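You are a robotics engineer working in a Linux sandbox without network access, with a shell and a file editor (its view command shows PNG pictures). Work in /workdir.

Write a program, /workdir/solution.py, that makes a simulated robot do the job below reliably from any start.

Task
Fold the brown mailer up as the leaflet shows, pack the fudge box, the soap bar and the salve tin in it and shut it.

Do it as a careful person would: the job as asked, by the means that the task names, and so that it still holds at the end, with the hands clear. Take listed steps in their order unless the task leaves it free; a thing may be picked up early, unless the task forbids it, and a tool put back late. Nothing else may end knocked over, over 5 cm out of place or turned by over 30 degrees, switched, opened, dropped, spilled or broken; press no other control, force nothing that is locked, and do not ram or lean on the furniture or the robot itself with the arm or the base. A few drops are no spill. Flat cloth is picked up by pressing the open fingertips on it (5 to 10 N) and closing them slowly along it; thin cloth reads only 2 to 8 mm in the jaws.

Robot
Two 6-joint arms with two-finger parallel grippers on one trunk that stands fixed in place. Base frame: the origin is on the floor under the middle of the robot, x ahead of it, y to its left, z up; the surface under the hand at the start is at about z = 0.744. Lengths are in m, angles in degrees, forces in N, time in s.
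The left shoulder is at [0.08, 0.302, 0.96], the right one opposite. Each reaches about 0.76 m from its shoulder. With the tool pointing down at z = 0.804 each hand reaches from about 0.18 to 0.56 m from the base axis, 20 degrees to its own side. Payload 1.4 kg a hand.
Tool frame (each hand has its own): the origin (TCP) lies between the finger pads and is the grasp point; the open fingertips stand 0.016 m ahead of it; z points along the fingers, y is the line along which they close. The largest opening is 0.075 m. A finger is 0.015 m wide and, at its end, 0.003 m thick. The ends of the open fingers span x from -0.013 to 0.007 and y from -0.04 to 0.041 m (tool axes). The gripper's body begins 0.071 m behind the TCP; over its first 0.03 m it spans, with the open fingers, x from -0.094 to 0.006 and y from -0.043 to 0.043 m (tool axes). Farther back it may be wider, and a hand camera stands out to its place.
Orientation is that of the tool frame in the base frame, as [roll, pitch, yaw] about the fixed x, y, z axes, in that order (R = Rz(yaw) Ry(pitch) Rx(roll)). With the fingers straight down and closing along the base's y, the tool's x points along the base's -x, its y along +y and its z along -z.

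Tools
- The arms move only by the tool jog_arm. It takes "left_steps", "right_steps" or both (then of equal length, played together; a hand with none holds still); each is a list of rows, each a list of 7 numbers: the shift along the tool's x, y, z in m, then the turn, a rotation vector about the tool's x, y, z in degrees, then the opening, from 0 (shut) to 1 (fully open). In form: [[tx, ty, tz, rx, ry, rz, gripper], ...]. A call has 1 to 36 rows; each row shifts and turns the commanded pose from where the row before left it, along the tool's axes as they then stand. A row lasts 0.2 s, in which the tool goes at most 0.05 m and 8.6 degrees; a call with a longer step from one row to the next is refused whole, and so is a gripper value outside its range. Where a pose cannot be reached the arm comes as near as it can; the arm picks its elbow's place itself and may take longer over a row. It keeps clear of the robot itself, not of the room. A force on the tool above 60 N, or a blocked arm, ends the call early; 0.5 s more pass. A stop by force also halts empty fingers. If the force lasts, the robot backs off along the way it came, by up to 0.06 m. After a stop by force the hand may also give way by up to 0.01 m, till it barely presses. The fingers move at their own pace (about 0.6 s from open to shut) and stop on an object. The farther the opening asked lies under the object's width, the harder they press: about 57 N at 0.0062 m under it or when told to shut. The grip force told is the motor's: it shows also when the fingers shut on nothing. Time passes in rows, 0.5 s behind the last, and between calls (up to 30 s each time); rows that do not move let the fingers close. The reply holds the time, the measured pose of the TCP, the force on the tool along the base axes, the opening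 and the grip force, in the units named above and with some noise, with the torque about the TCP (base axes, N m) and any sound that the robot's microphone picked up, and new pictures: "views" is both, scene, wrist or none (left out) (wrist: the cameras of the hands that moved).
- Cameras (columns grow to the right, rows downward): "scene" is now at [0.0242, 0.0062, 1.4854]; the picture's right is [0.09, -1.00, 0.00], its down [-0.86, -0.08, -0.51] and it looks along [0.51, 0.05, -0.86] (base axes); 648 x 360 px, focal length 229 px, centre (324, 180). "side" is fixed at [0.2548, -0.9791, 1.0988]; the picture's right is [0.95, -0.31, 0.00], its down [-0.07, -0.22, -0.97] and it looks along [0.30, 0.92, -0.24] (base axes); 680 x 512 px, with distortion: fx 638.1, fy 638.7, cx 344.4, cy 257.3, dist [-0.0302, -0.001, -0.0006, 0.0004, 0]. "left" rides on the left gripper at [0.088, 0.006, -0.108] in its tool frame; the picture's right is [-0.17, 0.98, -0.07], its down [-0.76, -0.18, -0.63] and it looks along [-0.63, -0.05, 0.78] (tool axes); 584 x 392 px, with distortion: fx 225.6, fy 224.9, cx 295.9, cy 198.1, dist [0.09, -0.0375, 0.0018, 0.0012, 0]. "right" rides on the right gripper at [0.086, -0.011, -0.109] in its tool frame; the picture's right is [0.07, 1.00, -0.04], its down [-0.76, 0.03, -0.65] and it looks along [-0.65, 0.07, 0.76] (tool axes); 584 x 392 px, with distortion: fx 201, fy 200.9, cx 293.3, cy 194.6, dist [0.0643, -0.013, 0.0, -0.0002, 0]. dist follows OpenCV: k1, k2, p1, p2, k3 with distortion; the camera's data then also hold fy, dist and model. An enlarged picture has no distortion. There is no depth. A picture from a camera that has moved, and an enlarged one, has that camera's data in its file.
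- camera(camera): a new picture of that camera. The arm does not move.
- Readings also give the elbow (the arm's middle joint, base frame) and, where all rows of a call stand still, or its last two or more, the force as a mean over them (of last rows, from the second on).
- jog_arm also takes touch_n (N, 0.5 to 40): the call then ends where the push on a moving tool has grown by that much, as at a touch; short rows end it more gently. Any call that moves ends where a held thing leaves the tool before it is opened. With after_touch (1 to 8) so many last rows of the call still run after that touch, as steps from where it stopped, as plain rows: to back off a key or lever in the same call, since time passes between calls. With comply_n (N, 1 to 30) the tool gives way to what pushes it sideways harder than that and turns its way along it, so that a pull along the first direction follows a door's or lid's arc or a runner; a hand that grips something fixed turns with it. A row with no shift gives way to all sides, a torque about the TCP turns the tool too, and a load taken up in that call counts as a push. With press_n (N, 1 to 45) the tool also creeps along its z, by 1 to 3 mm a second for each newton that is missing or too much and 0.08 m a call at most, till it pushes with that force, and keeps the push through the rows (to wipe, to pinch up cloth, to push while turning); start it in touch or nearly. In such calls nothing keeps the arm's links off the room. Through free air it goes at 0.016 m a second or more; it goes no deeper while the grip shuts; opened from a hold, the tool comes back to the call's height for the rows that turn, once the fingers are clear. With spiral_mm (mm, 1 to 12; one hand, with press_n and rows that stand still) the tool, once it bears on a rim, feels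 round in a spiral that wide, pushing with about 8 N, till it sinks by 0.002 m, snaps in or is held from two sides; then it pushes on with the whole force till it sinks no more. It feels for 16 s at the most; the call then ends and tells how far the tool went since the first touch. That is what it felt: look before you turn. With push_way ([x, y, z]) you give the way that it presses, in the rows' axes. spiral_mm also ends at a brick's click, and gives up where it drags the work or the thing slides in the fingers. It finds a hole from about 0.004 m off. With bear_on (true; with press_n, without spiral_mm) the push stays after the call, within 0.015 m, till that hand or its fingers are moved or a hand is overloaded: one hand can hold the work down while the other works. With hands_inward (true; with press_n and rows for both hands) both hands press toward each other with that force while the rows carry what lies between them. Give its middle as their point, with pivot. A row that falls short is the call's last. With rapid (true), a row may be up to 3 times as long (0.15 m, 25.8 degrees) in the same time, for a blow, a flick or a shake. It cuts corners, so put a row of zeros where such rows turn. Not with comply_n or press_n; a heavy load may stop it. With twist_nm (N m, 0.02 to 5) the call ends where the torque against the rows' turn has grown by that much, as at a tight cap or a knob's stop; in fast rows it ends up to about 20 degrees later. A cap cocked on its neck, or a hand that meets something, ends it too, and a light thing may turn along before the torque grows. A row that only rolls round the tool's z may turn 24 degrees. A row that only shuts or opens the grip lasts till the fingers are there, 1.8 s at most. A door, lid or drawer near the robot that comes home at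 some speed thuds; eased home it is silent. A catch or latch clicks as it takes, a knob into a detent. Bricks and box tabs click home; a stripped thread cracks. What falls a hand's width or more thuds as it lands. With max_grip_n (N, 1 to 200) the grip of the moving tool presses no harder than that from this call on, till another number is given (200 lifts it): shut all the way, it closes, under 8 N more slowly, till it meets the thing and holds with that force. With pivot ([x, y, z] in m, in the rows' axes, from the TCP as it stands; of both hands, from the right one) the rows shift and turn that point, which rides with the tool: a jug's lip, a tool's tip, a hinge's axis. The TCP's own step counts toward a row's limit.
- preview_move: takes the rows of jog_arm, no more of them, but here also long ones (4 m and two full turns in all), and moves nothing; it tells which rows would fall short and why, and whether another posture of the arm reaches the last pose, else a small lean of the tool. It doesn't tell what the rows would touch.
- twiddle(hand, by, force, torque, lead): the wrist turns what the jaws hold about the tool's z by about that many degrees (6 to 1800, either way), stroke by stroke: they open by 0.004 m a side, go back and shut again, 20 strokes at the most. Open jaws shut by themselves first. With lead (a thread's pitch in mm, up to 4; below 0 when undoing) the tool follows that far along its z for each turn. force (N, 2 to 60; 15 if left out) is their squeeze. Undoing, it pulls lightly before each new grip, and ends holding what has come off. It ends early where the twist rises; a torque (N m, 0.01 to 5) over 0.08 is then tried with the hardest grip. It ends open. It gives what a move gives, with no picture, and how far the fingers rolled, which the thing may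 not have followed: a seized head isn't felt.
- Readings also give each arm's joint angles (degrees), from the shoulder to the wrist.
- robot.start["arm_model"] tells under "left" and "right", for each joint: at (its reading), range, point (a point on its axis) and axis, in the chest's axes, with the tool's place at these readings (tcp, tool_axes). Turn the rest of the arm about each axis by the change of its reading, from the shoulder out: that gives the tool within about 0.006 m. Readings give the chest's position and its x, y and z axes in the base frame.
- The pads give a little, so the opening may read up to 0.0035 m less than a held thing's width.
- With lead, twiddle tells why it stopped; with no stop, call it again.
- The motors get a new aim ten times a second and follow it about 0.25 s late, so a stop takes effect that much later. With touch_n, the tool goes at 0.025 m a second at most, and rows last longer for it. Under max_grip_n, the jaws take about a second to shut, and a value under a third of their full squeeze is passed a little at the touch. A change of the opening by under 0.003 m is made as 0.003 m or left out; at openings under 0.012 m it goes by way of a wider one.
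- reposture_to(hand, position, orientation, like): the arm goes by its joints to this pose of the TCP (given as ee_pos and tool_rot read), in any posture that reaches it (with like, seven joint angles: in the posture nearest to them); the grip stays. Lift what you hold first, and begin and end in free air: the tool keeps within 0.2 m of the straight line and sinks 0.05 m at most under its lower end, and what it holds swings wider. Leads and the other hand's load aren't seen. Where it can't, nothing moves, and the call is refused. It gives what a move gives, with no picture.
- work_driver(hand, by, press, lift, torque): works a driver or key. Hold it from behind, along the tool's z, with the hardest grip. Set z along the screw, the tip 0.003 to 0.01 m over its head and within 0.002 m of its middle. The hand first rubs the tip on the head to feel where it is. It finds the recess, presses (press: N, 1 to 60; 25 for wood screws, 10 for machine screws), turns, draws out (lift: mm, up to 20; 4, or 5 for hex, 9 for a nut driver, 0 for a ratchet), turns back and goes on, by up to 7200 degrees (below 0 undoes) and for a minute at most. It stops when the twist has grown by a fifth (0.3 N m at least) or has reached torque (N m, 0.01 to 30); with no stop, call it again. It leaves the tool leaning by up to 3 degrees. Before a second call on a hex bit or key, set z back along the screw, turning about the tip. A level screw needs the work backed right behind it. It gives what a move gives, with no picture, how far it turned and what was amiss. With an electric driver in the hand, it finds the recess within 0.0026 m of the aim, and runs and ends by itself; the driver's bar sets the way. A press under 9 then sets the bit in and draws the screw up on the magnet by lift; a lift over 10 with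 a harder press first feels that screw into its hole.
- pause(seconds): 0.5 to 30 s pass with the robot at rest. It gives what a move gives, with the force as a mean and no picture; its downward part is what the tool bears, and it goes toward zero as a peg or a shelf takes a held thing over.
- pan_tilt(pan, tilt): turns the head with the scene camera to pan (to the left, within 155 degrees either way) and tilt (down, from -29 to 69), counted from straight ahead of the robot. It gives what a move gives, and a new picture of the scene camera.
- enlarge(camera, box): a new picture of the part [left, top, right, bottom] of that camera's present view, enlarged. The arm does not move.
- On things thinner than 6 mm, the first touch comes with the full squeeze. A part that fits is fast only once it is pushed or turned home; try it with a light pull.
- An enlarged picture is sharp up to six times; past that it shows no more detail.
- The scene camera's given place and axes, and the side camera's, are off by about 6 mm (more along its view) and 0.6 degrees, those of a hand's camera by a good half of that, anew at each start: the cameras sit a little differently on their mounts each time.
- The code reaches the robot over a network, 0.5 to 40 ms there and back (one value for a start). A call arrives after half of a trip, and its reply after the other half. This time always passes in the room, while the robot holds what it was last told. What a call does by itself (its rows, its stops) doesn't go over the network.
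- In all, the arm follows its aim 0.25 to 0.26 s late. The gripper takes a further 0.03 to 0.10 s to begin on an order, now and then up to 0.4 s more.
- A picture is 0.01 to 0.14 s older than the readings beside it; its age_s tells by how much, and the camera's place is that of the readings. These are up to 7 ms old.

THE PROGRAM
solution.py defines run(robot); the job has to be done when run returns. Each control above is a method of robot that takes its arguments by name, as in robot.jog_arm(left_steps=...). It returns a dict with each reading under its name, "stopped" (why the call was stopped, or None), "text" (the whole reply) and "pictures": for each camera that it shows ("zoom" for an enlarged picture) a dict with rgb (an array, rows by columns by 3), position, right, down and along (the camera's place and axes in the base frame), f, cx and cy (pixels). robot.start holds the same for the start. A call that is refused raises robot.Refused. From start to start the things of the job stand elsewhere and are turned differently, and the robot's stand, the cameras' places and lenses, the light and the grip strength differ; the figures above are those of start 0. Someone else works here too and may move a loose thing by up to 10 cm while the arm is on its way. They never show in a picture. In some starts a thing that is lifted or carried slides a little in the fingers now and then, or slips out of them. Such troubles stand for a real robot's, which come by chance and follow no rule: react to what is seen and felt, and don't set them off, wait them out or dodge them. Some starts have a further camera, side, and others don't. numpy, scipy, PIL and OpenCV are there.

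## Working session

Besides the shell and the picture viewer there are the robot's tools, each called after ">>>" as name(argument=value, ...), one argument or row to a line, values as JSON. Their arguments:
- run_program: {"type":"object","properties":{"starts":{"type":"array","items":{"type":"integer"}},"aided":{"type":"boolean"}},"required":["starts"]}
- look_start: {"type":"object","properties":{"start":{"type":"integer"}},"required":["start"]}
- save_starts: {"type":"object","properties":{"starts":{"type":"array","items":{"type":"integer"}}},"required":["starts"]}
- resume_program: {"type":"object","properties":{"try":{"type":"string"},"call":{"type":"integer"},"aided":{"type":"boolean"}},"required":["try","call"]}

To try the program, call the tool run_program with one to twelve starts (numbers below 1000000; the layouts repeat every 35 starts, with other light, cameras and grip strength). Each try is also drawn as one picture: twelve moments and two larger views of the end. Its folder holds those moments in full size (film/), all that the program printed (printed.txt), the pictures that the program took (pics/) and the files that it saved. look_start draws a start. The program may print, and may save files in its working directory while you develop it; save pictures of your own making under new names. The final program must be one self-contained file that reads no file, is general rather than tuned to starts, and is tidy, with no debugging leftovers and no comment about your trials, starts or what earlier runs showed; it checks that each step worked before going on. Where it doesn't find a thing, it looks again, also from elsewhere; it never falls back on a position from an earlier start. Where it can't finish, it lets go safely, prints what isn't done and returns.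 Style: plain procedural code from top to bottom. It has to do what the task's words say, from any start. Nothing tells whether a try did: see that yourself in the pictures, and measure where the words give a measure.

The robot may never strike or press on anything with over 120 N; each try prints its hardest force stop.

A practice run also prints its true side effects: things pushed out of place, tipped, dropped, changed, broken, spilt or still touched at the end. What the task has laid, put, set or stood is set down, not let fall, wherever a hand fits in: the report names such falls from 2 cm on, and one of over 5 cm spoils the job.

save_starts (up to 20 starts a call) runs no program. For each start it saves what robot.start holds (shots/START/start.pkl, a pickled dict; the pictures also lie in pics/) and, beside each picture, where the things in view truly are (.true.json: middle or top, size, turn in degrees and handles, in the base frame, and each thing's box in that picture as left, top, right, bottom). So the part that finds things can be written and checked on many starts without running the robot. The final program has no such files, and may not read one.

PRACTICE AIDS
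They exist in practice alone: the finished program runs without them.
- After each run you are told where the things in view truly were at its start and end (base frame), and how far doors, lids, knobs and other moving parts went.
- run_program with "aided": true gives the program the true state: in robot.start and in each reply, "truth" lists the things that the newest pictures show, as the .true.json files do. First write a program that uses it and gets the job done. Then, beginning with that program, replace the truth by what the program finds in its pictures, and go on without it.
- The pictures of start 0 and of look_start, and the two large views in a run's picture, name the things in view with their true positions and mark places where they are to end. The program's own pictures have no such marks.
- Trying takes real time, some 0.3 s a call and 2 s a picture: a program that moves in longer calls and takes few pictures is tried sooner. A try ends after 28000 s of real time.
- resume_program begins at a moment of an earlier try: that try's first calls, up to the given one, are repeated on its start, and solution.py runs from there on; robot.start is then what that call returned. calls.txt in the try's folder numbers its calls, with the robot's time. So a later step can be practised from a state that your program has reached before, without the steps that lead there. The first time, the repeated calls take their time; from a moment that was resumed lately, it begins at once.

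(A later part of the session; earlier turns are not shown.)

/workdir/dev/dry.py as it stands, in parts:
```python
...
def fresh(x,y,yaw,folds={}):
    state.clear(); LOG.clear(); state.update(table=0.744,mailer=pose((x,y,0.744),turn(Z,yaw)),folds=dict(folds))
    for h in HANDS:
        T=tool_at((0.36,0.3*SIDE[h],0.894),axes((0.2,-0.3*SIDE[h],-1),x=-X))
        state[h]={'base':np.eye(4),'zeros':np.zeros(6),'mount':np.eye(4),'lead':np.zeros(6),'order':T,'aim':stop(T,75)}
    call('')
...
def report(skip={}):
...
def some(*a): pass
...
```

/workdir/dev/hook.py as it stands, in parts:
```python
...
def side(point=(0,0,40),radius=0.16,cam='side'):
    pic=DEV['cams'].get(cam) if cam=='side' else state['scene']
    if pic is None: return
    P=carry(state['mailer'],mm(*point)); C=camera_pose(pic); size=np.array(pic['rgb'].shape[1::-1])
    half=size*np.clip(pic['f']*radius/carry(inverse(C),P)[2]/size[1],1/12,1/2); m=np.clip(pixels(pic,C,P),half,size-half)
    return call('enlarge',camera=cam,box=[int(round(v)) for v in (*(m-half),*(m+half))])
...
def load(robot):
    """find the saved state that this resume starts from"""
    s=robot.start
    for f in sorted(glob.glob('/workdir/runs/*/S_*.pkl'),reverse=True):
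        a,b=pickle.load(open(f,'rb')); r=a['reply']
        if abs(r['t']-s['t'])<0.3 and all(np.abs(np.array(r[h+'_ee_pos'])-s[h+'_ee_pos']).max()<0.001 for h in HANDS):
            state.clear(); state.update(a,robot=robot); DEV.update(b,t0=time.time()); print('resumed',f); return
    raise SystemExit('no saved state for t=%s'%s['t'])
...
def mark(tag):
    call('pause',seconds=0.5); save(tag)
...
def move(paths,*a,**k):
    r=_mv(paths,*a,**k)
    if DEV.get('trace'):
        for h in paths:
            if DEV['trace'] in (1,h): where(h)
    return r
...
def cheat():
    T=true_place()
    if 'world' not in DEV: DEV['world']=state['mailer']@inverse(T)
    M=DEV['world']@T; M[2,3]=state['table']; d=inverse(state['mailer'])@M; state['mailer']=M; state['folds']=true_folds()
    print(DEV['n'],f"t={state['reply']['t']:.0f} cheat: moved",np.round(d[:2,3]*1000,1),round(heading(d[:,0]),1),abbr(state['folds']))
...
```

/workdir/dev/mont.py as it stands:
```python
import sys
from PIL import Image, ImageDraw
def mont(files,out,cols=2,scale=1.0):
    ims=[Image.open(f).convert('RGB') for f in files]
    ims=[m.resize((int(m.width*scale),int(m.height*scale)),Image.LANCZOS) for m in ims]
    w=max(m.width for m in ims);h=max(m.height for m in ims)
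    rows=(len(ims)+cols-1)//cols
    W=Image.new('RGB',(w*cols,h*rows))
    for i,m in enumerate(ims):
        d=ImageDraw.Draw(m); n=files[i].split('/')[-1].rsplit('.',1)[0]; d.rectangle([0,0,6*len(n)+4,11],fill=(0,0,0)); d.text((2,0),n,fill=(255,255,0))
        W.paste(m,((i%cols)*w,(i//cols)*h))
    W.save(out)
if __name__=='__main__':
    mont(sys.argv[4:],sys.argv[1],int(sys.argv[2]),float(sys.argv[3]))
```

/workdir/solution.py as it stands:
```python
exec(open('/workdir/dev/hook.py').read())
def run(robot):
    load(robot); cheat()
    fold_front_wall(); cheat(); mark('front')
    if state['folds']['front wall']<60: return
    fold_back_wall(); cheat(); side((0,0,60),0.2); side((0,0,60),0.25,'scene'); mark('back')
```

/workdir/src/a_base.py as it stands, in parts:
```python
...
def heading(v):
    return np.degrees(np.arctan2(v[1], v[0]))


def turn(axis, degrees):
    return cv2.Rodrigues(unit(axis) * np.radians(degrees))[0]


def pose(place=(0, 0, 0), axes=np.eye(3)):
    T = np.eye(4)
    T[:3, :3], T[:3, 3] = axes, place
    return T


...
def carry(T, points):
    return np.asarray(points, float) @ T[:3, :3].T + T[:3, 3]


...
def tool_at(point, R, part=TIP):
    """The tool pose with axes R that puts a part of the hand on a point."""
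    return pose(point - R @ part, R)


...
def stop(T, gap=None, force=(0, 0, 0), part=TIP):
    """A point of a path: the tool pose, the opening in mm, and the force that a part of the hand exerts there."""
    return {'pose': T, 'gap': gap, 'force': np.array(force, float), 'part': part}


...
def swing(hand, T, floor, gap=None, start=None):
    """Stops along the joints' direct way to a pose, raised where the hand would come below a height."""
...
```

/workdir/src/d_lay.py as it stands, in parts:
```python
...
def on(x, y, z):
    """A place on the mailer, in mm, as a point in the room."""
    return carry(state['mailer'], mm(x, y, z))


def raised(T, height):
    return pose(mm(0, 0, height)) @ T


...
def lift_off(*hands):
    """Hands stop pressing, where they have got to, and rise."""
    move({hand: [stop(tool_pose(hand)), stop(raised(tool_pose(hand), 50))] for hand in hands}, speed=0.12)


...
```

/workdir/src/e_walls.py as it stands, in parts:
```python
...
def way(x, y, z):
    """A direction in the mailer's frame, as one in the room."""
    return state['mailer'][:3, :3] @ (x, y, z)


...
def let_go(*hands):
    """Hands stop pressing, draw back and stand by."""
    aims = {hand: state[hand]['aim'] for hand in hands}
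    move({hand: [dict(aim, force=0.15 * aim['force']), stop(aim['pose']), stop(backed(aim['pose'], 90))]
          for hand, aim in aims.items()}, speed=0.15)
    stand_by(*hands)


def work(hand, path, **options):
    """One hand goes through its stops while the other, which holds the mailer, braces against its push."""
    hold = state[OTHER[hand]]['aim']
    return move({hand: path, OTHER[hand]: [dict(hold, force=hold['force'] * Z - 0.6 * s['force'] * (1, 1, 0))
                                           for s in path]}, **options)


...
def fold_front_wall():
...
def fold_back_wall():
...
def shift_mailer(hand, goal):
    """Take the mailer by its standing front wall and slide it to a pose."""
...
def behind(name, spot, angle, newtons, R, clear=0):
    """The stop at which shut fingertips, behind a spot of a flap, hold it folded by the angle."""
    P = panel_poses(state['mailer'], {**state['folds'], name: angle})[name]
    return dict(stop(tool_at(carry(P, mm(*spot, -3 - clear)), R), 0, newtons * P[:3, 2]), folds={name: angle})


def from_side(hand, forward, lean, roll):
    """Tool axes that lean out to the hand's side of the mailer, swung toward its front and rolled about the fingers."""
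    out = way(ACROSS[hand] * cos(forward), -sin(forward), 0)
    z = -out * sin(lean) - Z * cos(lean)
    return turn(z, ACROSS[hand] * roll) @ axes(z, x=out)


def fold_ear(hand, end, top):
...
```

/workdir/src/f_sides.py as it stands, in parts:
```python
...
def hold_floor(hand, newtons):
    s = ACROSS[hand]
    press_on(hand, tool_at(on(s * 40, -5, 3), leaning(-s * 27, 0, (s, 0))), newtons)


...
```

```bash
cd /workdir && cat src/d_lay.py src/e_walls.py src/f_sides.py
```

```text
# ---------------------------------------------------------------- laying the blank square before the robot

def on(x, y, z):
    """A place on the mailer, in mm, as a point in the room."""
    return carry(state['mailer'], mm(x, y, z))


def raised(T, height):
    return pose(mm(0, 0, height)) @ T


def travel(targets, floor=110, gap=None):
    """Take hands through free air to their poses, keeping so many mm over the table on the way."""
    move({hand: swing(hand, T, state['table'] + floor / 1000, gap) for hand, T in targets.items()}, speed=0.4, spin=80)


def stand_by(*hands):
    """Hands wait beside the work, out of the scene camera's view of it."""
    travel({hand: tool_at((0.34, 0.28 * SIDE[hand], state['table'] + 0.14), axes((0.35, -0.3 * SIDE[hand], -1), x=-X))
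            for hand in hands})


def lift_off(*hands):
    """Hands stop pressing, where they have got to, and rise."""
    move({hand: [stop(tool_pose(hand)), stop(raised(tool_pose(hand), 50))] for hand in hands}, speed=0.12)


def pressing_axes(hand, points):
    """The most upright tool axes with which the fingertips get to all these points; None if there are none."""
    out = unit((np.mean(points, 0) - (0.06, 0.3 * SIDE[hand], 0)) * (1, 1, 0))
    for tilt in (20, 30, 40, 50):
        R = axes(out * sin(tilt) - Z * cos(tilt), x=-X if tilt < 45 else SIDE[hand] * np.cross(out, Z))
        poses = [tool_at(point, R) for point in points]
        if carry(poses[0], HAND_CORNERS[HAND_CORNERS[:, 2] < 0])[:, 2].min() > state['table'] + 0.006:
            if all(leeway(hand, raised(T, up)) > 8 for T in poses for up in (-20, 50)):
                return R
    return None


def slide_blank(spots, goal):
    """Press fingertips on spots of the blank and slide it to a pose. False if they don't reach."""
    start = state['mailer'] @ pose(mm(0, 25, 0))
    steps = [between(start, goal @ pose(mm(0, 25, 0)), u) @ inverse(start) for u in np.linspace(0, 1, 9)]
    tracks = {hand: [carry(step, spot) for step in steps] for hand, spot in spots.items()}
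    tools = {hand: pressing_axes(hand, track) for hand, track in tracks.items()}
    if any(R is None for R in tools.values()):
        return False
    paths = {}
    for hand, track in tracks.items():
        poses = [tool_at(point, tools[hand]) for point in track]
        pulls = 3.5 * unit(np.gradient(track, axis=0) + 1e-9) - 5 * Z
        paths[hand] = [stop(poses[0]), stop(poses[0], force=-5 * Z)] + [stop(T, force=F) for T, F in zip(poses, pulls)]
    travel({hand: raised(path[0]['pose'], 50) for hand, path in paths.items()}, floor=50, gap=0)
    move(paths, speed=0.1)
    for _ in range(2):
        lags = {hand: (track[-1] - carry(tool_pose(hand), TIP)) * (1, 1, 0) for hand, track in tracks.items()}
        move({hand: [stop(pose(lag) @ state[hand]['aim']['pose'], force=state[hand]['aim']['force'])]
              for hand, lag in lags.items()}, speed=0.05)
    lift_off(*spots)
    stand_by(*spots)
    return True


def lay_square():
    goal = pose((0.38, -0.02, state['table']), turn(Z, -35))
    for _ in range(10):
        locate_blank()
        shift, spin = offset(state['mailer'], goal)
        left = np.degrees(spin[2])
        if np.linalg.norm(shift) < 0.015 and abs(left) < 5:
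            return
        stroke = left / np.ceil(abs(left) / 65 + 1e-9)
        hub = carry(goal, mm(0, 25, 0))
        spread = turn(Z, -stroke / 2) @ mm(0, 105, 0)
        if not slide_blank({hand: on(0, 25, 3) + SIDE[hand] * spread for hand in HANDS},
                           pose(hub, turn(Z, stroke) @ state['mailer'][:3, :3]) @ pose(mm(0, -25, 0))):
            hand = 'left' if on(0, 60, 0)[1] > 0 else 'right'
            require(slide_blank({hand: on(0, 60, 3)}, pose(hub - on(0, 25, 0)) @ state['mailer']), 'the mailer is out of reach')
    require(False, 'the flat mailer cannot be laid square')


# ---------------------------------------------------------------- folding

CREASE = 1.15   # the moment that folds a crease, N m for each metre of it


def way(x, y, z):
    """A direction in the mailer's frame, as one in the room."""
    return state['mailer'][:3, :3] @ (x, y, z)


def leaning(across, along, camera):
    """Tool axes: the fingers point down, but by so many degrees toward the mailer's x and y."""
    return axes(way(sin(across), cos(across) * sin(along), -cos(across) * cos(along)), x=way(*camera, 0))


def crease_frame(name, along):
    """A frame on a crease of the floor: x points along the flat flap, away from the floor, and z up."""
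    panel = PANELS[name]
    return state['mailer'] @ pose(panel['crease'] + np.abs(panel['axis']) * along / 1000, axes(Z, y=-panel['axis']))


def polar(radius, angle, behind=0.0):
    """In a crease's frame, the point so far out on a flap that is folded by the angle, and so far behind it."""
    return np.array([radius * cos(angle) + behind * sin(angle), 0, radius * sin(angle) - behind * cos(angle)])


def backed(T, far):
    """A tool pose, drawn back along the fingers by so many mm."""
    return T @ pose(mm(0, 0, -far))


def press_on(hand, T, newtons, gap=0, floor=85):
    """Hold the mailer down with the fingertips."""
    travel({hand: backed(T, floor / -T[2, 2])}, floor=floor, gap=gap)
    move({hand: [stop(backed(T, 12)), stop(backed(T, 3)), stop(T), stop(T, force=4 * T[:3, 2]),
                 stop(T, force=3 * T[:3, 2] - 4 * Z), stop(T, force=-newtons * Z)]}, speed=0.15)


def let_go(*hands):
    """Hands stop pressing, draw back and stand by."""
    aims = {hand: state[hand]['aim'] for hand in hands}
    move({hand: [dict(aim, force=0.15 * aim['force']), stop(aim['pose']), stop(backed(aim['pose'], 90))]
          for hand, aim in aims.items()}, speed=0.15)
    stand_by(*hands)


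def work(hand, path, **options):
    """One hand goes through its stops while the other, which holds the mailer, braces against its push."""
    hold = state[OTHER[hand]]['aim']
    return move({hand: path, OTHER[hand]: [dict(hold, force=hold['force'] * Z - 0.6 * s['force'] * (1, 1, 0))
                                           for s in path]}, **options)


def pad(R, toward, gap):
    """The end of the pad of that finger which lies toward a direction."""
    return TIP + mm(0, np.sign(R[:, 1] @ toward) * gap / 2, 0)


def lift_flap(hand, flap, top, tool):
    """Start a flat flap's fold: a fingertip is pushed against its cut edge and takes it along by friction."""
    frame, length = flap['frame'], flap['length']
    need = 1000 * flap['moment'] / length
    push = 1.5 + 2.5 * need

    def touch(place, force=(0, 0, 0), angle=0):
        R = tool(angle)
        part = pad(R, frame[:3, 0], 75)
        return stop(tool_at(carry(frame, mm(*place)), R, part), 75, frame[:3, :3] @ force, part)

    def arc(angle, along, across, tilt):
        return touch(polar(length, angle, 1.5), polar(-along, angle, -across), tilt)

    travel({hand: touch((length + 5, 0, 50))['pose']}, floor=50, gap=75)
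    move({hand: [touch((length + 4, 0, z)) for z in (10, 3, -1.5)] + [touch((length + 4, 0, -1.5), (-1, 0, -6))]})
    work(hand, [touch((length, 0, -1.5), (-f, 0, -6)) for f in np.linspace(2, max(push, 8), 7)])
    work(hand, [arc(a, push, need * min(1, a / 8), a) for a in np.r_[0, 3, 6, np.arange(10, top + 1, 5)]])
    work(hand, [arc(top * (1 - 0.45 * u), push * (1 - u), need * (1 - u), top) for u in np.linspace(0.25, 1, 4)]
         + [touch(polar(length, 0.55 * top, 1.5) + (15, 0, 0), angle=top)])


def push_flap(flap, angle, load=1.0, clear=0.0):
    """The stop at which shut fingers, reaching behind a flap's edge, hold it folded by the angle."""
    frame, depth, R = flap['frame'], flap['depth'], flap['tool'](angle)
    tilt = np.degrees(np.arctan2(-R[:, 2] @ frame[:3, 0], -R[2, 2]))
    up = depth if angle + tilt < 98 else 0
    part = pad(R, -frame[:3, 0], 4 + 0.3 * up) - mm(0, 0, up)
    radius = flap['length'] - depth + up
    need = load * 1000 * flap['moment'] / radius
    slant = max(85 - angle - tilt, np.interp(angle, (95, 120, 145, 165), (0, 22, 22, 3)) * (radius < 100))
    return dict(stop(tool_at(carry(frame, mm(*polar(radius, angle, 1.5) + clear * X)), R, part), 0,
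                frame[:3, :3] @ polar(-need * sin(slant) / cos(slant), angle, -need), part), folds={flap['name']: angle})


def scoop_flap(hand, flap, top):
    """Shut fingers go down to the table beside a flap that stands off it, get under its edge and push it over."""
    low = np.degrees((flap['depth'] + 1.5) / flap['length'])
    beside = push_flap(flap, low, 0, 14)
    move({hand: [dict(beside, pose=raised(beside['pose'], 35)), beside, push_flap(flap, low, 0)]})
    work(hand, [push_flap(flap, a, min(1, a / 30)) for a in np.arange(top, low, -6)[::-1]])


def crush_wall(hand, wall):
    """Press a wall down as far as it goes, so that it springs back no farther than upright."""
    work(hand, [push_flap(wall, a, np.interp(a, (132, 150), (1.2, 5))) for a in range(132, 161, 4)], wait=5.4)
    where(hand, pushed_angle(hand, wall['frame'])); some('front','back','lid','tuck')
    work(hand, [push_flap(wall, a, np.interp(a, (90, 135, 160), (0, 0.6, 2))) for a in range(155, 69, -5)])


def fold_front_wall():
    wall = {'name': 'front wall', 'frame': crease_frame('front wall', 30), 'length': 64.6, 'moment': 0.22, 'depth': 14,
            'tool': lambda a: leaning(0, np.interp(a, (90, 150), (30, 15)), (-1, 0))}
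    press_on('left', tool_at(on(0, 30, 3), leaning(0, -45, (-1, 0))), 22)
    lift_flap('right', wall, 45, lambda a: leaning(0, np.clip(a, 6, 30), (-1, 0)))
    some('front wall')
    scoop_flap('right', wall, 128)
    crush_wall('right', wall)
    let_go(*HANDS)


def fold_back_wall():
    whole = {'name': 'back wall', 'frame': crease_frame('back wall', -20), 'length': 237.7, 'moment': 0.23, 'depth': 22,
             'tool': lambda a: leaning(np.interp(a, (0, 40), (25, 40)), -25, (-1, 0))}
    wall = {'name': 'back wall', 'frame': crease_frame('back wall', 0), 'length': 65, 'moment': 0.22, 'depth': 12,
            'tool': lambda a: leaning(10, -np.interp(a, (70, 150), (50, 15)), (-1, 0))}
    press_on('right', tool_at(on(0, 25, 3), leaning(10, 12, (-1, 0))), 20, floor=90)
    lift_flap('left', whole, 35, lambda a: leaning(np.interp(a, (5, 40), (5, 35)), -np.clip(a, 6, 25), (-1, 0)))
    some('back wall','lid','tuck')
    lift_off('right')
    press_on('right', tool_at(on(205, 0, 3), leaning(0, 30, (0, -1))), 22, floor=90)
    scoop_flap('left', whole, 128)
    some('back wall','lid','tuck')
    work('left', [push_flap(whole, a, 0) for a in range(120, 59, -10)] + [push_flap(wall, 55, 0, 15)]
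         + [push_flap(wall, a, np.interp(a, (60, 128), (0, 1))) for a in range(62, 129, 6)])
    crush_wall('left', wall)
    let_go(*HANDS)


def pushed_angle(hand, frame):
    x, _, z = carry(inverse(frame) @ tool_pose(hand), TIP)
    return np.degrees(np.arctan2(z, x) + 0.0035 / np.hypot(x, z))


def shift_mailer(hand, goal):
    """Take the mailer by its standing front wall and slide it to a pose."""
    wall = panel_poses(np.eye(4), state['folds'])['front wall']
    grips = [wall @ tool_at(mm(-SIDE[hand] * 25, -103, 1.5), axes(Y, x=s * X)) for s in (-1, 1)]
    places = [between(state['mailer'], goal, u) for u in np.linspace(0, 1, 10)]
    grip = max(grips, key=lambda T: min(leeway(hand, place @ T) for place in places))
    back = grip @ pose(mm(0, 0, -50))
    travel({hand: places[0] @ back}, floor=90, gap=30)
    move({hand: [stop(places[0] @ grip), stop(places[0] @ grip, 0)]}, speed=0.1, max_grip_n=15)
    move({hand: [stop(place @ grip) for place in places]}, speed=0.1, spin=30, wait=0.2)
    move({hand: [stop(goal @ grip, 30), stop(goal @ back)]}, speed=0.1, max_grip_n=200)
    state['mailer'] = goal


def behind(name, spot, angle, newtons, R, clear=0):
    """The stop at which shut fingertips, behind a spot of a flap, hold it folded by the angle."""
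    P = panel_poses(state['mailer'], {**state['folds'], name: angle})[name]
    return dict(stop(tool_at(carry(P, mm(*spot, -3 - clear)), R), 0, newtons * P[:3, 2]), folds={name: angle})


def from_side(hand, forward, lean, roll):
    """Tool axes that lean out to the hand's side of the mailer, swung toward its front and rolled about the fingers."""
    out = way(ACROSS[hand] * cos(forward), -sin(forward), 0)
    z = -out * sin(lean) - Z * cos(lean)
    return turn(z, ACROSS[hand] * roll) @ axes(z, x=out)


def fold_ear(hand, end, top):
    s, name = ACROSS[hand], f'{hand} {end} ear'
    spot, now = (s * 140, ALONG[end] * 76), state['folds'].get(name, 0)

    def at(angle, newtons=0.0, clear=0):
        swung = np.interp(angle, (-40, 20, 150), (-10, 18, 60))
        R = from_side(hand, swung, 55, np.interp(swung, (18, 60), (90, 60))) if end == 'back' else from_side(hand, 0, 38, 0)
        return behind(name, spot, angle, newtons, R, clear)

    first, last = at(now, clear=22), at(55)
    outside = pose(way(s * 0.045, 0, 0.01))
    travel({hand: raised(outside @ first['pose'], 40)}, floor=65, gap=0)
    work(hand, [stop(outside @ first['pose']), first]
         + [at(a, 1.7 * min(1, (a - now) / 40)) for a in np.linspace(now, top, 16)], wait=2.4)
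    work(hand, [at(a) for a in np.linspace(top - 10, 55, 7)]
         + [stop(outside @ last['pose']), stop(raised(outside @ last['pose'], 50))])


def roll_stop(hand, outer, fold, newtons, gap=0.0, reach=44):
    """The stop at which a fingertip on the inner wall holds the outer wall, and the double crease, at these angles."""
    frame = crease_frame(hand + ' outer wall', -6)
    R = leaning(-ACROSS[hand] * np.interp(outer + fold, (60, 130), (30, 0)), 30, (0, -1))
    point = polar(65, outer) + polar(6.9, outer + fold / 2) + polar(reach, outer + fold, 1.5)
    part = pad(R, -frame[:3, 0], gap + np.interp(outer + fold, (160, 200), (5, 0)))
    pull = np.interp(fold, (15, 30, 60, 115, 135, 160), (0, -0.5, -0.5, 0.4, 0.4, 0))
    return dict(stop(tool_at(carry(frame, mm(*point)), R, part), gap,
                     frame[:3, :3] @ polar(pull * newtons, outer + fold, -newtons), part),
                folds={hand + ' outer wall': outer, hand + ' wall top': fold / 2, hand + ' inner wall': fold / 2})


def hold_floor(hand, newtons):
    s = ACROSS[hand]
    press_on(hand, tool_at(on(s * 40, -5, 3), leaning(-s * 27, 0, (s, 0))), newtons)


def raise_side(hand):
    s, name = ACROSS[hand], hand + ' outer wall'
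    lift_flap(hand, {'frame': crease_frame(hand + ' wall top', -6), 'length': 69.7, 'moment': 0.15}, 55,
              lambda a: leaning(-s * np.clip(a, 6, 25), np.interp(a, (3, 45), (4, 20)), (0, -1)))
    some(hand)
    flap = {'name': name, 'frame': crease_frame(name, -6), 'length': 134.7, 'moment': 0.15, 'depth': 19,
            'tool': lambda a: leaning(-s * np.interp(a, (50, 115), (27, 0)), 30, (0, -1))}
    scoop_flap(hand, flap, 85)
    some(hand)
    work(hand, [push_flap(flap, a, 0) for a in range(75, 24, -10)])
```

```bash
cd /workdir && cat dev/hook.py dev/dry.py dev/v.sh dev/d2.py; cat runs/044_start8/solution.py
```

```text
# dev harness: exec'd by the dev solution.py
import glob,pickle,time,os,traceback
for _f in sorted(glob.glob('/workdir/src/*.py')): exec(compile(open(_f).read(),_f,'exec'))
np.set_printoptions(precision=4,suppress=True,linewidth=170)
DEV={'n':0,'truth':{},'t0':time.time()}
_call=call
def short(n): return n.replace('brown mailer ','').replace('brown mailer','floor').replace('lid wing','wing').replace('tuck flap','tuck')
def call(name,**kw):
    r=_call(name,**kw); DEV['n']+=1; DEV['last']=r
    DEV['truth'].update({short(t['name']):t for t in r.get('truth') or []})
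    if name in('jog_arm','pause'):
        odd=[l for l in r['text'].split('\n') if not l.startswith(('t:','left_','right_','chest','head','left joints','right joints'))]
        if odd or r['stopped']: print(DEV['n'],'NOTE',str(odd)[:230],r['stopped'])
    return r
def true_folds(): return {k:v['now'] for k,v in DEV['truth'].items() if 'now' in v}
def abbr(d): return ' '.join(''.join(w[0] for w in k.split())+f'={v:.0f}' for k,v in d.items() if abs(v)>0.9)
def truth(tag=''):
    call('camera',camera='scene'); b=DEV['truth'].get('floor')
    print(DEV['n'],tag,f"t={state['reply']['t']:.0f}",(b['centre'],b['yaw'],b['tilt']) if b else '',abbr(true_folds()))
def where(hand,tag=''):
    a=state[hand]['aim']; T=tool_pose(hand); Mi=inverse(state['mailer']); r=state['reply']
    p=carry(Mi@T,a['part'])*1000
    print(DEV['n'],tag,hand,'at',np.round(p,1),'err',np.round(p-carry(Mi@a['pose'],a['part'])*1000,1),'F',np.round(-Mi[:3,:3]@r.get(hand+'_mean force',r[hand+'_force']),1),'gap',round(opening(hand)*1000,1),'q',np.round(true_angles(hand,T)))
def side(point=(0,0,40),radius=0.16,cam='side'):
    pic=DEV['cams'].get(cam) if cam=='side' else state['scene']
    if pic is None: return
    P=carry(state['mailer'],mm(*point)); C=camera_pose(pic); size=np.array(pic['rgb'].shape[1::-1])
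    half=size*np.clip(pic['f']*radius/carry(inverse(C),P)[2]/size[1],1/12,1/2); m=np.clip(pixels(pic,C,P),half,size-half)
    return call('enlarge',camera=cam,box=[int(round(v)) for v in (*(m-half),*(m+half))])
def save(tag):
    pickle.dump(({k:v for k,v in state.items() if k!='robot'},DEV),open(f"S_{tag}.pkl",'wb')); print('SAVED',tag,'at call',DEV['n'],f"t={state['reply']['t']:.0f} real={time.time()-DEV['t0']:.0f}")
def load(robot):
    """find the saved state that this resume starts from"""
    s=robot.start
    for f in sorted(glob.glob('/workdir/runs/*/S_*.pkl'),reverse=True):
        a,b=pickle.load(open(f,'rb')); r=a['reply']
        if abs(r['t']-s['t'])<0.3 and all(np.abs(np.array(r[h+'_ee_pos'])-s[h+'_ee_pos']).max()<0.001 for h in HANDS):
            state.clear(); state.update(a,robot=robot); DEV.update(b,t0=time.time()); print('resumed',f); return
    raise SystemExit('no saved state for t=%s'%s['t'])
def begin(robot):
    DEV['cams']=robot.start['pictures']; take_over(robot)
def mark(tag):
    call('pause',seconds=0.5); save(tag)
_lb=locate_blank
def locate_blank():
    _lb(); M=state['mailer']; print(DEV['n'],'blank',np.round(M[:2,3]*1000),round(heading(M[:,0]),1),end=' | ')
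_fa=fit_arm
def fit_arm(hand,s):
    a=_fa(hand,s); e=np.array([np.concatenate(offset(true_pose(hand,q,a),c@inverse(m@a['mount']))) for q,m,c in s]); print(hand,len(s),'rms',np.round(e.std(0)[:3]*1000,1)); return a
_lo=lift_off
def lift_off(*hands):
    DEV['tips']={h:carry(tool_pose(h),TIP) for h in hands}; _lo(*hands)
_sb=slide_blank
def slide_blank(spots,goal):
    M0=state['mailer']; r=_sb(spots,goal)
    if r: _lb(); print('slip',[round(1000*np.linalg.norm((carry(state['mailer']@inverse(M0),p)-DEV['tips'][h])[:2])) for h,p in spots.items()])
    return r
_mv=move
def move(paths,*a,**k):
    r=_mv(paths,*a,**k)
    if DEV.get('trace'):
        for h in paths:
            if DEV['trace'] in (1,h): where(h)
    return r
def eye(hand,part,radius=0.012):
    pic=DEV['cams'][hand]; mount=DEV.setdefault('mount'+hand,None)
    if mount is None:
        pic=call('camera',camera=hand)['pictures'][hand]; mount=DEV['mount'+hand]=inverse(read_pose(hand))@camera_pose(pic)
    size=np.array(pic['rgb'].shape[1::-1]); half=size*np.clip(pic['f']*radius/carry(inverse(mount),part)[2]/size[1],1/16,1/2); m=np.clip(pixels(pic,mount,part),half,size-half)
    return call('enlarge',camera=hand,box=[int(round(v)) for v in (*(m-half),*(m+half))])
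def true_place():
    """mailer pose from the true middles of the flat panels (truth frame)"""
    call('camera',camera='scene'); T=DEV['truth']; fo=true_folds(); P=panel_poses(np.eye(4),fo); seen=[short(t['name']) for t in DEV['last']['truth']]
    a=[];b=[]
    for n in seen:
        if n in PANELS:
            o=PANELS[n]['outline']; c=(o.min(0)+o.max(0))/2
            a.append(carry(P[n],c)); b.append(T[n]['centre'])
    a=np.array(a);b=np.array(b); A=a-a.mean(0);B=b-b.mean(0); yaw=np.degrees(np.arctan2((A[:,0]*B[:,1]-A[:,1]*B[:,0]).sum(),(A[:,:2]*B[:,:2]).sum()))
    R=turn(Z,yaw); return pose(b.mean(0)-R@a.mean(0),R)
def cheat():
    T=true_place()
    if 'world' not in DEV: DEV['world']=state['mailer']@inverse(T)
    M=DEV['world']@T; M[2,3]=state['table']; d=inverse(state['mailer'])@M; state['mailer']=M; state['folds']=true_folds()
    print(DEV['n'],f"t={state['reply']['t']:.0f} cheat: moved",np.round(d[:2,3]*1000,1),round(heading(d[:,0]),1),abbr(state['folds']))
def some(*keys):
    if 'side' in DEV['cams']: call('camera',camera='side')
    call('camera',camera='scene'); f=true_folds(); print('    ',' '.join(''.join(w[0] for w in k.split())+f'={v:.0f}' for k,v in f.items() if any(q in k for q in keys)))
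# offline checker: runs the program's moves without a robot; logs leeway and clearances
import glob
for _f in sorted(glob.glob('/workdir/src/*.py')): exec(compile(open(_f).read(),_f,'exec'))
from scipy.spatial import cKDTree
np.set_printoptions(precision=3,suppress=True,linewidth=170)
LOG=[]
def _box(x,y,z,d=8):
    g=[np.linspace(a,b,max(2,int((b-a)/d)+1)) for a,b in (x,y,z)]; P=np.stack(np.meshgrid(*g),-1).reshape(-1,3)
    return P[np.any([(P[:,i]==g[i][0])|(P[:,i]==g[i][-1]) for i in range(3)],0)]
_F=[]
for h in (0,3,6,10,14,18,23,28,34,40,47,54,62,67,73):
    lo=np.interp(h,(0,40,62,73),(-9.5,-47,-95,-100)); t=np.interp(h,(0,28,73),(2.3,6.5,27))
    for x in np.linspace(lo,4,max(3,int((4-lo)/5))):
        for y in (0,t/2,t): _F.append((x,y,16-h))
_F=np.array(_F)
_B=np.r_[_box((-94,6),(-48,48),(-87,-57)),_box((-76,-12),(-32,32),(-200,-87),12),_box((76,112),(-22,22),(-135,-92)),_box((6,80),(-8,8),(-125,-110))]
def cloud(gap): return np.r_[_F+(0,gap/2,0),(_F+(0,gap/2,0))*(1,-1,1),_B]/1000
def arm_cloud(hand,aim):
    fr=links(hand,true_angles(hand,aim['pose'])); return np.array([a[:3,3]*(1-u)+b[:3,3]*u for a,b in ((fr[2],fr[3]),(fr[3],fr[4])) for u in np.linspace(0,1,8)])
def panel_clear(P,place,folds,skip=()):
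    out={}
    for n,T in panel_poses(place,folds).items():
        if n is None or n in skip: continue
        p=carry(inverse(T),P); c=PANELS[n]['outline']; o=unit(np.cross(np.roll(c,-1,0)-c,Z))
        d=np.maximum((p@o.T-(c*o).sum(1)).max(1),0); out[n]=np.hypot(d,np.maximum(np.abs(p[:,2]-0.0015)-0.0015,0)).min()*1000
    return out
_nr=next_row
def next_row(hand,aim):
    r=_nr(hand,aim); LOG.append((hand,aim,state[hand]['order'],state[OTHER[hand]]['aim'],state['mailer'],dict(state['folds']),state.get('tag'))); return r
def call(name,**kw):
    r={'stopped':None,'text':'','t':0}
    for h in HANDS:
        q=true_angles(h,state[h]['aim']['pose']); T=links(h,q-sag(h,q))[-1]
        r.update({h+'_ee_pos':T[:3,3],h+'_tool_rot':Rotation.from_matrix(T[:3,:3]).as_euler('xyz',True),h+'_opening':state[h]['aim']['gap']/1000})
    state['reply']=r; return r
def fresh(x,y,yaw,folds={}):
    state.clear(); LOG.clear(); state.update(table=0.744,mailer=pose((x,y,0.744),turn(Z,yaw)),folds=dict(folds))
    for h in HANDS:
        T=tool_at((0.36,0.3*SIDE[h],0.894),axes((0.2,-0.3*SIDE[h],-1),x=-X))
        state[h]={'base':np.eye(4),'zeros':np.zeros(6),'mount':np.eye(4),'lead':np.zeros(6),'order':T,'aim':stop(T,75)}
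    call('')
def worst():
    return min((min(leeway(h,a['pose']),leeway(h,o)),h,t,tuple(np.round(true_angles(h,o)).astype(int).tolist())) for h,a,o,_,_,_,t in LOG)
def report(skip={}):
    tags=[]
    for e in LOG:
        if (e[6],e[0]) not in tags: tags.append((e[6],e[0]))
    for t,h in tags:
        E=[e for e in LOG if (e[6],e[0])==(t,h)]; hh=[];tb=[];pc={}
        lw=min((min(leeway(h,e[1]['pose']),leeway(h,e[2])),np.round(true_angles(h,e[2])).astype(int).tolist()) for e in E)
        for _,a,o,b,M,fo,_ in E:
            c=cloud(a['gap']); P=carry(a['pose'],c); Q=carry(b['pose'],cloud(b['gap'])); tq=cKDTree(Q); A=arm_cloud(h,a)
            hh.append(1000*min(tq.query(P)[0].min(),tq.query(A)[0].min()-0.04,cKDTree(arm_cloud(OTHER[h],b)).query(A)[0].min()-0.08)); tb.append(1000*(P[c[:,2]<-0.03,2].min()-0.744))
            for n,v in panel_clear(P[c[:,2]<0.005],M,{**fo,**a.get('folds',{})},skip.get(t,())).items(): pc[n]=min(v,pc.get(n,999))
        print(t,h,len(E),'leeway %.0f'%lw[0],lw[1],'hands %.0f table %.0f'%(min(hh),min(tb)),{n:round(v) for n,v in pc.items() if v<12})
def some(*a): pass
def where(*a): pass
#!/bin/bash
# v.sh cols scale [grep] [sed range] [run]
R=${5:-$(ls -d /workdir/runs/* | tail -1)}
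rm -f /workdir/pics/m.png
python3 /workdir/dev/mont.py /workdir/pics/m.png $1 $2 $(ls $R/pics/*.png | grep -v /000_ | grep -E "${3:-.}" | sed -n "${4:-p}")
exec(open('/workdir/dev/dry.py').read())
for fo in ({'front wall':89,'back wall':90,'lid':2},):
    fo.update({f'{a} {b} ear':-38 for a in HANDS for b in ALONG})
    fresh(0.38,-0.02,-30,fo); state['tag']='shift'; stand_by(*HANDS); shift_mailer('right',pose((0.40,0,0.744),turn(Z,-90))); stand_by('right')
    for h in ('right',):
        state['tag']='hold'+h; s=ACROSS[h]
        hold_floor(OTHER[h],10)
        for e in ('back','front'):
            state['tag']=h+e; fold_ear(h,e,150); state['folds'][f'{h} {e} ear']=85
        state['tag']='off'+h; stand_by(h); let_go(OTHER[h])
    report(); print()
exec(open('/workdir/dev/hook.py').read())
def run(robot):
    load(robot); h='left'; s=ACROSS[h]
    def look(t=''): side((s*90,0,50),0.11); some(h,'t wall','k wall')
    hold_floor(OTHER[h],18)
    raise_side(h); look(); mark('up'); DEV['trace']=h
    if true_folds()[h+' outer wall']<25: return
    for a,b in ((20,61),(68,93),(100,117)):
        work(h,[roll_stop(h,92,f,np.interp(f,(15,36),(1.3,3.2)),np.interp(f,(30,75,100,115),(0,60,60,52))) for f in range(a,b,8)]); look()
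    mark('roll')
    for a,b in ((120,141),(150,161),(170,181)):
        work(h,[roll_stop(h,90,f,3.2*(180-f)/60,10+44*sin(f)) for f in range(a,b,10)],max_grip_n=20); look()
```

```bash
cd /workdir && python3 - <<'E'
import re
p='src/d_lay.py'; s=open(p).read()
old=s[s.index("def travel("):s.index("def lift_off(")]
new='''def aside(hand, T):
    """A tool pose, moved out to the hand's own side of the work."""
    return pose(SIDE[hand] * Y * max(0, 0.28 - SIDE[hand] * carry(T, TIP)[1])) @ T


def travel(targets, floor=110, gap=None):
    """Take hands to their poses. They turn beside the work, so many mm over the table, and come in from there."""
    paths = {}
    for hand, T in targets.items():
        start = aside(hand, state[hand]['aim']['pose'])
        paths[hand] = [stop(start)] + swing(hand, aside(hand, T), state['table'] + floor / 1000, gap, start) + [stop(T)]
    move(paths, speed=0.35, spin=80)


def stand_by(*hands):
    """Hands wait beside the work, out of the scene camera's view of it."""
    move({hand: [stop(aside(hand, state[hand]['aim']['pose']))] for hand in hands}, speed=0.35)


'''
s=s.replace(old,new); open(p,'w').write(s)
p='src/e_walls.py'; s=open(p).read()
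old=s[s.index("def fold_ear("):]
new='''def fold_ear(hand, end, top):
    s, name = ACROSS[hand], f'{hand} {end} ear'
    spot, now = (s * 140, ALONG[end] * 81), state['folds'].get(name, 0)

    def at(angle, newtons=0.0, clear=0):
        R = from_side(hand, 0, 38, 0)
        if end == 'back':
            R = from_side(hand, np.interp(angle, (-60, 0, 90), (0, 15, 45)), np.interp(angle, (90, 120), (50, 60)), 90)
        return behind(name, spot, angle, newtons, R, clear)

    first, last = at(now, clear=20), at(55)
    outside = pose(way(s * 0.045, 0, 0.01))
    travel({hand: raised(outside @ first['pose'], 40)}, floor=65, gap=0)
    work(hand, [stop(outside @ first['pose']), first]
         + [at(a, 1.7 * min(1, (a - now) / 40)) for a in np.linspace(now, top, 18)], wait=4)
    some(hand + ' ' + end, 't wall', 'k wall')
    work(hand, [at(a) for a in np.linspace(top - 10, 55, 7)]
         + [stop(outside @ last['pose']), stop(raised(outside @ last['pose'], 50))])
'''
s=s.replace(old,new); open(p,'w').write(s)
E
cat > dev/d2.py <<'E'
exec(open('/workdir/dev/dry.py').read())
for fo in ({'front wall':89,'back wall':90,'lid':2},):
    fo.update({f'{a} {b} ear':-38 for a in HANDS for b in ALONG})
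    fresh(0.38,-0.02,-30,fo); state['tag']='shift'; stand_by(*HANDS); shift_mailer('right',pose((0.40,0,0.744),turn(Z,-90))); stand_by('right')
    for h in ('right','left'):
        state['tag']='hold'+h; s=ACROSS[h]
        hold_floor(OTHER[h],10)
        for e in ('back','front'):
            state['tag']=h+e; fold_ear(h,e,140); state['folds'][f'{h} {e} ear']=80
        state['tag']='off'+h; stand_by(h); let_go(OTHER[h])
    report(); print()
E
python3 dev/d2.py; cat dev/d1.py; python3 dev/d1.py
```

```text
shift left 1 leeway 37 [-10, 8, 112, 51, 72, -7] hands 517 table 178 {}
shift right 47 leeway -24 [8, 8, 126, 45, 89, -118] hands 190 table 92 {'front wall': 0, 'lid': 0, 'tuck': 0, 'left wing': 3}
holdright left 19 leeway 23 [-4, 22, 110, 50, 63, -95] hands 179 table 42 {'floor': 9, 'front wall': 6, 'lid': 11, 'tuck': 9, 'left front ear': 11, 'left wing': 11}
rightback right 67 leeway 16 [-15, 65, 53, 72, 40, -14] hands 67 table 18 {'right back ear': 0, 'right wing': 10}
rightback left 52 leeway 64 [33, 42, 106, 21, 71, -54] hands 67 table 42 {'floor': 9, 'front wall': 6}
rightfront right 66 leeway 10 [-14, 9, 135, 48, 54, -108] hands 24 table 37 {'right front ear': 0, 'right back ear': 11}
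rightfront left 52 leeway 64 [33, 42, 106, 21, 69, -54] hands 24 table 42 {'floor': 9, 'front wall': 6}
offright right 2 leeway 14 [-11, 22, 114, 53, 53, -104] hands 193 table 98 {}
offright left 9 leeway 23 [-5, 22, 110, 50, 63, -95] hands 245 table 42 {'floor': 9, 'front wall': 6, 'lid': 11, 'tuck': 9, 'left wing': 11}
holdleft right 13 leeway 14 [-11, 22, 114, 53, 53, -104] hands 224 table 42 {'floor': 9, 'front wall': 6, 'lid': 11, 'tuck': 9, 'right wing': 11}
leftback left 61 leeway 16 [-15, 65, 53, 72, 40, -14] hands 67 table 18 {'left back ear': 0, 'left wing': 10}
leftback right 52 leeway 64 [33, 42, 106, 21, 71, -54] hands 67 table 42 {'floor': 9, 'front wall': 6}
leftfront left 66 leeway 10 [-14, 9, 135, 48, 54, -108] hands 24 table 37 {'left front ear': 0, 'left back ear': 11}
leftfront right 52 leeway 64 [33, 42, 106, 21, 69, -54] hands 24 table 42 {'floor': 9, 'front wall': 6}
offleft left 2 leeway 14 [-11, 22, 114, 53, 53, -104] hands 193 table 98 {}
offleft right 9 leeway 23 [-5, 22, 110, 50, 63, -95] hands 245 table 42 {'floor': 9, 'front wall': 6, 'lid': 11, 'tuck': 9, 'right wing': 11}

exec(open('/workdir/dev/dry.py').read())
def tagged(n):
    f=globals()[n]
    def g(*a,**k):
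        old=state.get('tag'); state['tag']=state.get('stage','')+n; r=f(*a,**k); state['tag']=old; return r
    globals()[n]=g
for n in ('press_on','lift_flap','scoop_flap','crush_wall','let_go'): tagged(n)
if __name__=='__main__':
  for x,y,yaw in ((0.38,-0.02,-28),):
    fresh(x,y,yaw); stand_by(*HANDS); LOG.clear(); state['stage']='F'; fold_front_wall(); state['folds']['front wall']=92; state['stage']='B'; fold_back_wall(); print(x,y,yaw); report()
0.38 -0.02 -28
Fpress_on left 20 leeway -11 [-9, 68, 43, 87, 55, -47] hands 278 table 21 {'floor': 7}
Flift_flap right 34 leeway 37 [-10, 8, 112, 51, 72, -7] hands 77 table 45 {'front wall': 11}
Flift_flap left 23 leeway 38 [25, 72, 71, 43, 61, -8] hands 77 table 21 {'floor': 7}
Fscoop_flap right 23 leeway 36 [10, 27, 139, -6, 67, 42] hands 70 table 34 {'front wall': 10}
Fscoop_flap left 20 leeway 38 [25, 72, 71, 43, 61, -8] hands 70 table 21 {'floor': 7}
Fcrush_wall right 55 leeway 46 [17, 22, 129, 6, 69, 49] hands 37 table 61 {}
Fcrush_wall left 55 leeway 38 [25, 72, 71, 43, 61, -8] hands 37 table 21 {'floor': 7}
Flet_go left 12 leeway -5 [-9, 66, 52, 88, 56, -47] hands 116 table 21 {'floor': 7}
Flet_go right 12 leeway 45 [15, 15, 130, 12, 69, 48] hands 171 table 81 {}
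Bpress_on right 41 leeway 42 [-4, 41, 79, 46, 63, -63] hands 237 table 39 {'floor': 11, 'front wall': 10, 'right inner wall': 9}
Blift_flap left 31 leeway -5 [-9, 66, 52, 88, 56, -47] hands 143 table 44 {'tuck': 10}
Blift_flap right 22 leeway 50 [39, 49, 102, 26, 96, 67] hands 143 table 44 {'floor': 11}
None right 32 leeway 50 [39, 35, 96, 33, 94, 68] hands 75 table 39 {'floor': 11, 'right inner wall': 9}
Bscoop_flap left 25 leeway 50 [-1, 28, 103, 22, 52, -12] hands 169 table 32 {'tuck': 8}
Bscoop_flap right 21 leeway 52 [16, 65, 78, 36, 74, -42] hands 94 table 39 {'right inner wall': 9}
None left 25 leeway 36 [17, 53, 81, 44, 38, -6] hands 75 table 51 {}
Bcrush_wall left 55 leeway 37 [16, 54, 81, 44, 39, -6] hands 74 table 58 {}
Bcrush_wall right 55 leeway 51 [16, 65, 78, 37, 74, -42] hands 74 table 39 {'right inner wall': 9}
Blet_go left 11 leeway -6 [-13, 61, 54, 87, 47, -48] hands 113 table 58 {}
Blet_go right 11 leeway 43 [-4, 42, 79, 45, 63, -63] hands 187 table 39 {'right inner wall': 9}
```

```bash
cd /workdir && python3 - <<'E'
p='src/d_lay.py'; s=open(p).read()
old=s[s.index("def aside("):s.index("def travel(")]
new='''def aside(hand, T):
    """A tool pose, moved out to the hand's own side of the work and turned as the arm turns."""
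    tip, foot = carry(T, TIP), (0.06, 0.3 * SIDE[hand], 0)
    out = tip + SIDE[hand] * Y * max(0, 0.28 - SIDE[hand] * tip[1])
    return tool_at(out, turn(Z, heading(out - foot) - heading(tip - foot)) @ T[:3, :3])


'''
s=s.replace(old,new); open(p,'w').write(s)
p='src/f_sides.py'; s=open(p).read()
s=s.replace("on(s * 40, -5, 3)","on(s * 40, -2, 3)"); open(p,'w').write(s)
E
python3 dev/d2.py; python3 dev/d1.py | awk '{print $1,$2,$4,$5}' | tr '\n' ';'
cat > solution.py <<'E'
exec(open('/workdir/dev/hook.py').read())
def run(robot):
    load(robot); cheat()
    fold_front_wall(); cheat(); mark('front')
    if state['folds']['front wall']<60: return
    fold_back_wall(); cheat(); side((0,0,60),0.2); mark('back')
    shift_mailer('right',pose((0.40,0,state['table']),turn(Z,-90))); stand_by('right'); cheat(); mark('B')
    for h in ('left',):
        hold_floor(OTHER[h],10)
        for e in ('back','front'):
            fold_ear(h,e,140); some(h,'t wall','k wall'); side((0,0,60),0.2)
        stand_by(h); cheat(); side((0,0,60),0.2,'scene'); mark('ears')
E
```

```text
shift left 1 leeway 37 [-10, 8, 112, 51, 72, -7] hands 517 table 178 {}
shift right 47 leeway 8 [41, 25, 103, 51, 90, -110] hands 190 table 92 {'front wall': 0, 'lid': 0, 'tuck': 0, 'left wing': 3}
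holdright left 16 leeway 37 [-10, 8, 112, 51, 72, -7] hands 174 table 42 {'floor': 9, 'front wall': 9, 'back wall': 12, 'lid': 8, 'tuck': 6, 'left wing': 8}
rightback right 63 leeway 22 [17, 43, 145, -66, 65, 75] hands 69 table 18 {'right back ear': 0, 'right wing': 10}
rightback left 52 leeway 63 [32, 43, 106, 21, 71, -55] hands 69 table 42 {'floor': 9, 'front wall': 9, 'back wall': 12, 'lid': 9, 'left wing': 11}
rightfront right 65 leeway 27 [-14, -4, 148, 27, 53, -76] hands 24 table 37 {'right front ear': 0, 'right back ear': 11}
rightfront left 52 leeway 63 [33, 43, 106, 21, 69, -55] hands 24 table 42 {'floor': 9, 'front wall': 9, 'back wall': 12, 'lid': 9, 'left wing': 11}
offright right 3 leeway 38 [-11, 13, 126, 35, 52, -80] hands 175 table 98 {}
offright left 10 leeway 52 [27, 26, 104, 36, 66, -60] hands 240 table 42 {'floor': 9, 'front wall': 9, 'back wall': 12, 'lid': 8, 'tuck': 6, 'left wing': 8}
holdleft right 14 leeway 38 [-11, 13, 126, 35, 52, -80] hands 216 table 42 {'floor': 9, 'front wall': 9, 'back wall': 11, 'lid': 8, 'tuck': 6, 'right wing': 8}
leftback left 65 leeway 22 [17, 43, 145, -66, 65, 75] hands 69 table 18 {'left back ear': 0, 'left wing': 10}
leftback right 52 leeway 63 [32, 43, 106, 21, 71, -55] hands 69 table 42 {'floor': 9, 'front wall': 9, 'back wall': 11, 'lid': 9, 'right wing': 11}
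leftfront left 65 leeway 27 [-14, -4, 148, 27, 53, -76] hands 24 table 37 {'left front ear': 0, 'left back ear': 11}
leftfront right 52 leeway 63 [33, 43, 106, 21, 69, -55] hands 24 table 42 {'floor': 9, 'front wall': 9, 'back wall': 11, 'lid': 9, 'right wing': 11}
offleft left 3 leeway 38 [-11, 13, 126, 35, 52, -80] hands 175 table 98 {}
offleft right 10 leeway 52 [27, 26, 104, 36, 66, -60] hands 240 table 42 {'floor': 9, 'front wall': 9, 'back wall': 11, 'lid': 8, 'tuck': 6, 'right wing': 8}

0.38 -0.02  ;Fpress_on left leeway 9;Flift_flap right leeway 37;Flift_flap left leeway 38;Fscoop_flap right leeway 36;Fscoop_flap left leeway 38;Fcrush_wall right leeway 46;Fcrush_wall left leeway 38;Flet_go left leeway 17;Flet_go right leeway 38;Bpress_on right leeway 38;Blift_flap left leeway 27;Blift_flap right leeway 50;None right leeway 50;Bscoop_flap left leeway 50;Bscoop_flap right leeway 52;None left leeway 36;Bcrush_wall left leeway 37;Bcrush_wall right leeway 51;Blet_go left leeway 21;Blet_go right leeway 51;
```

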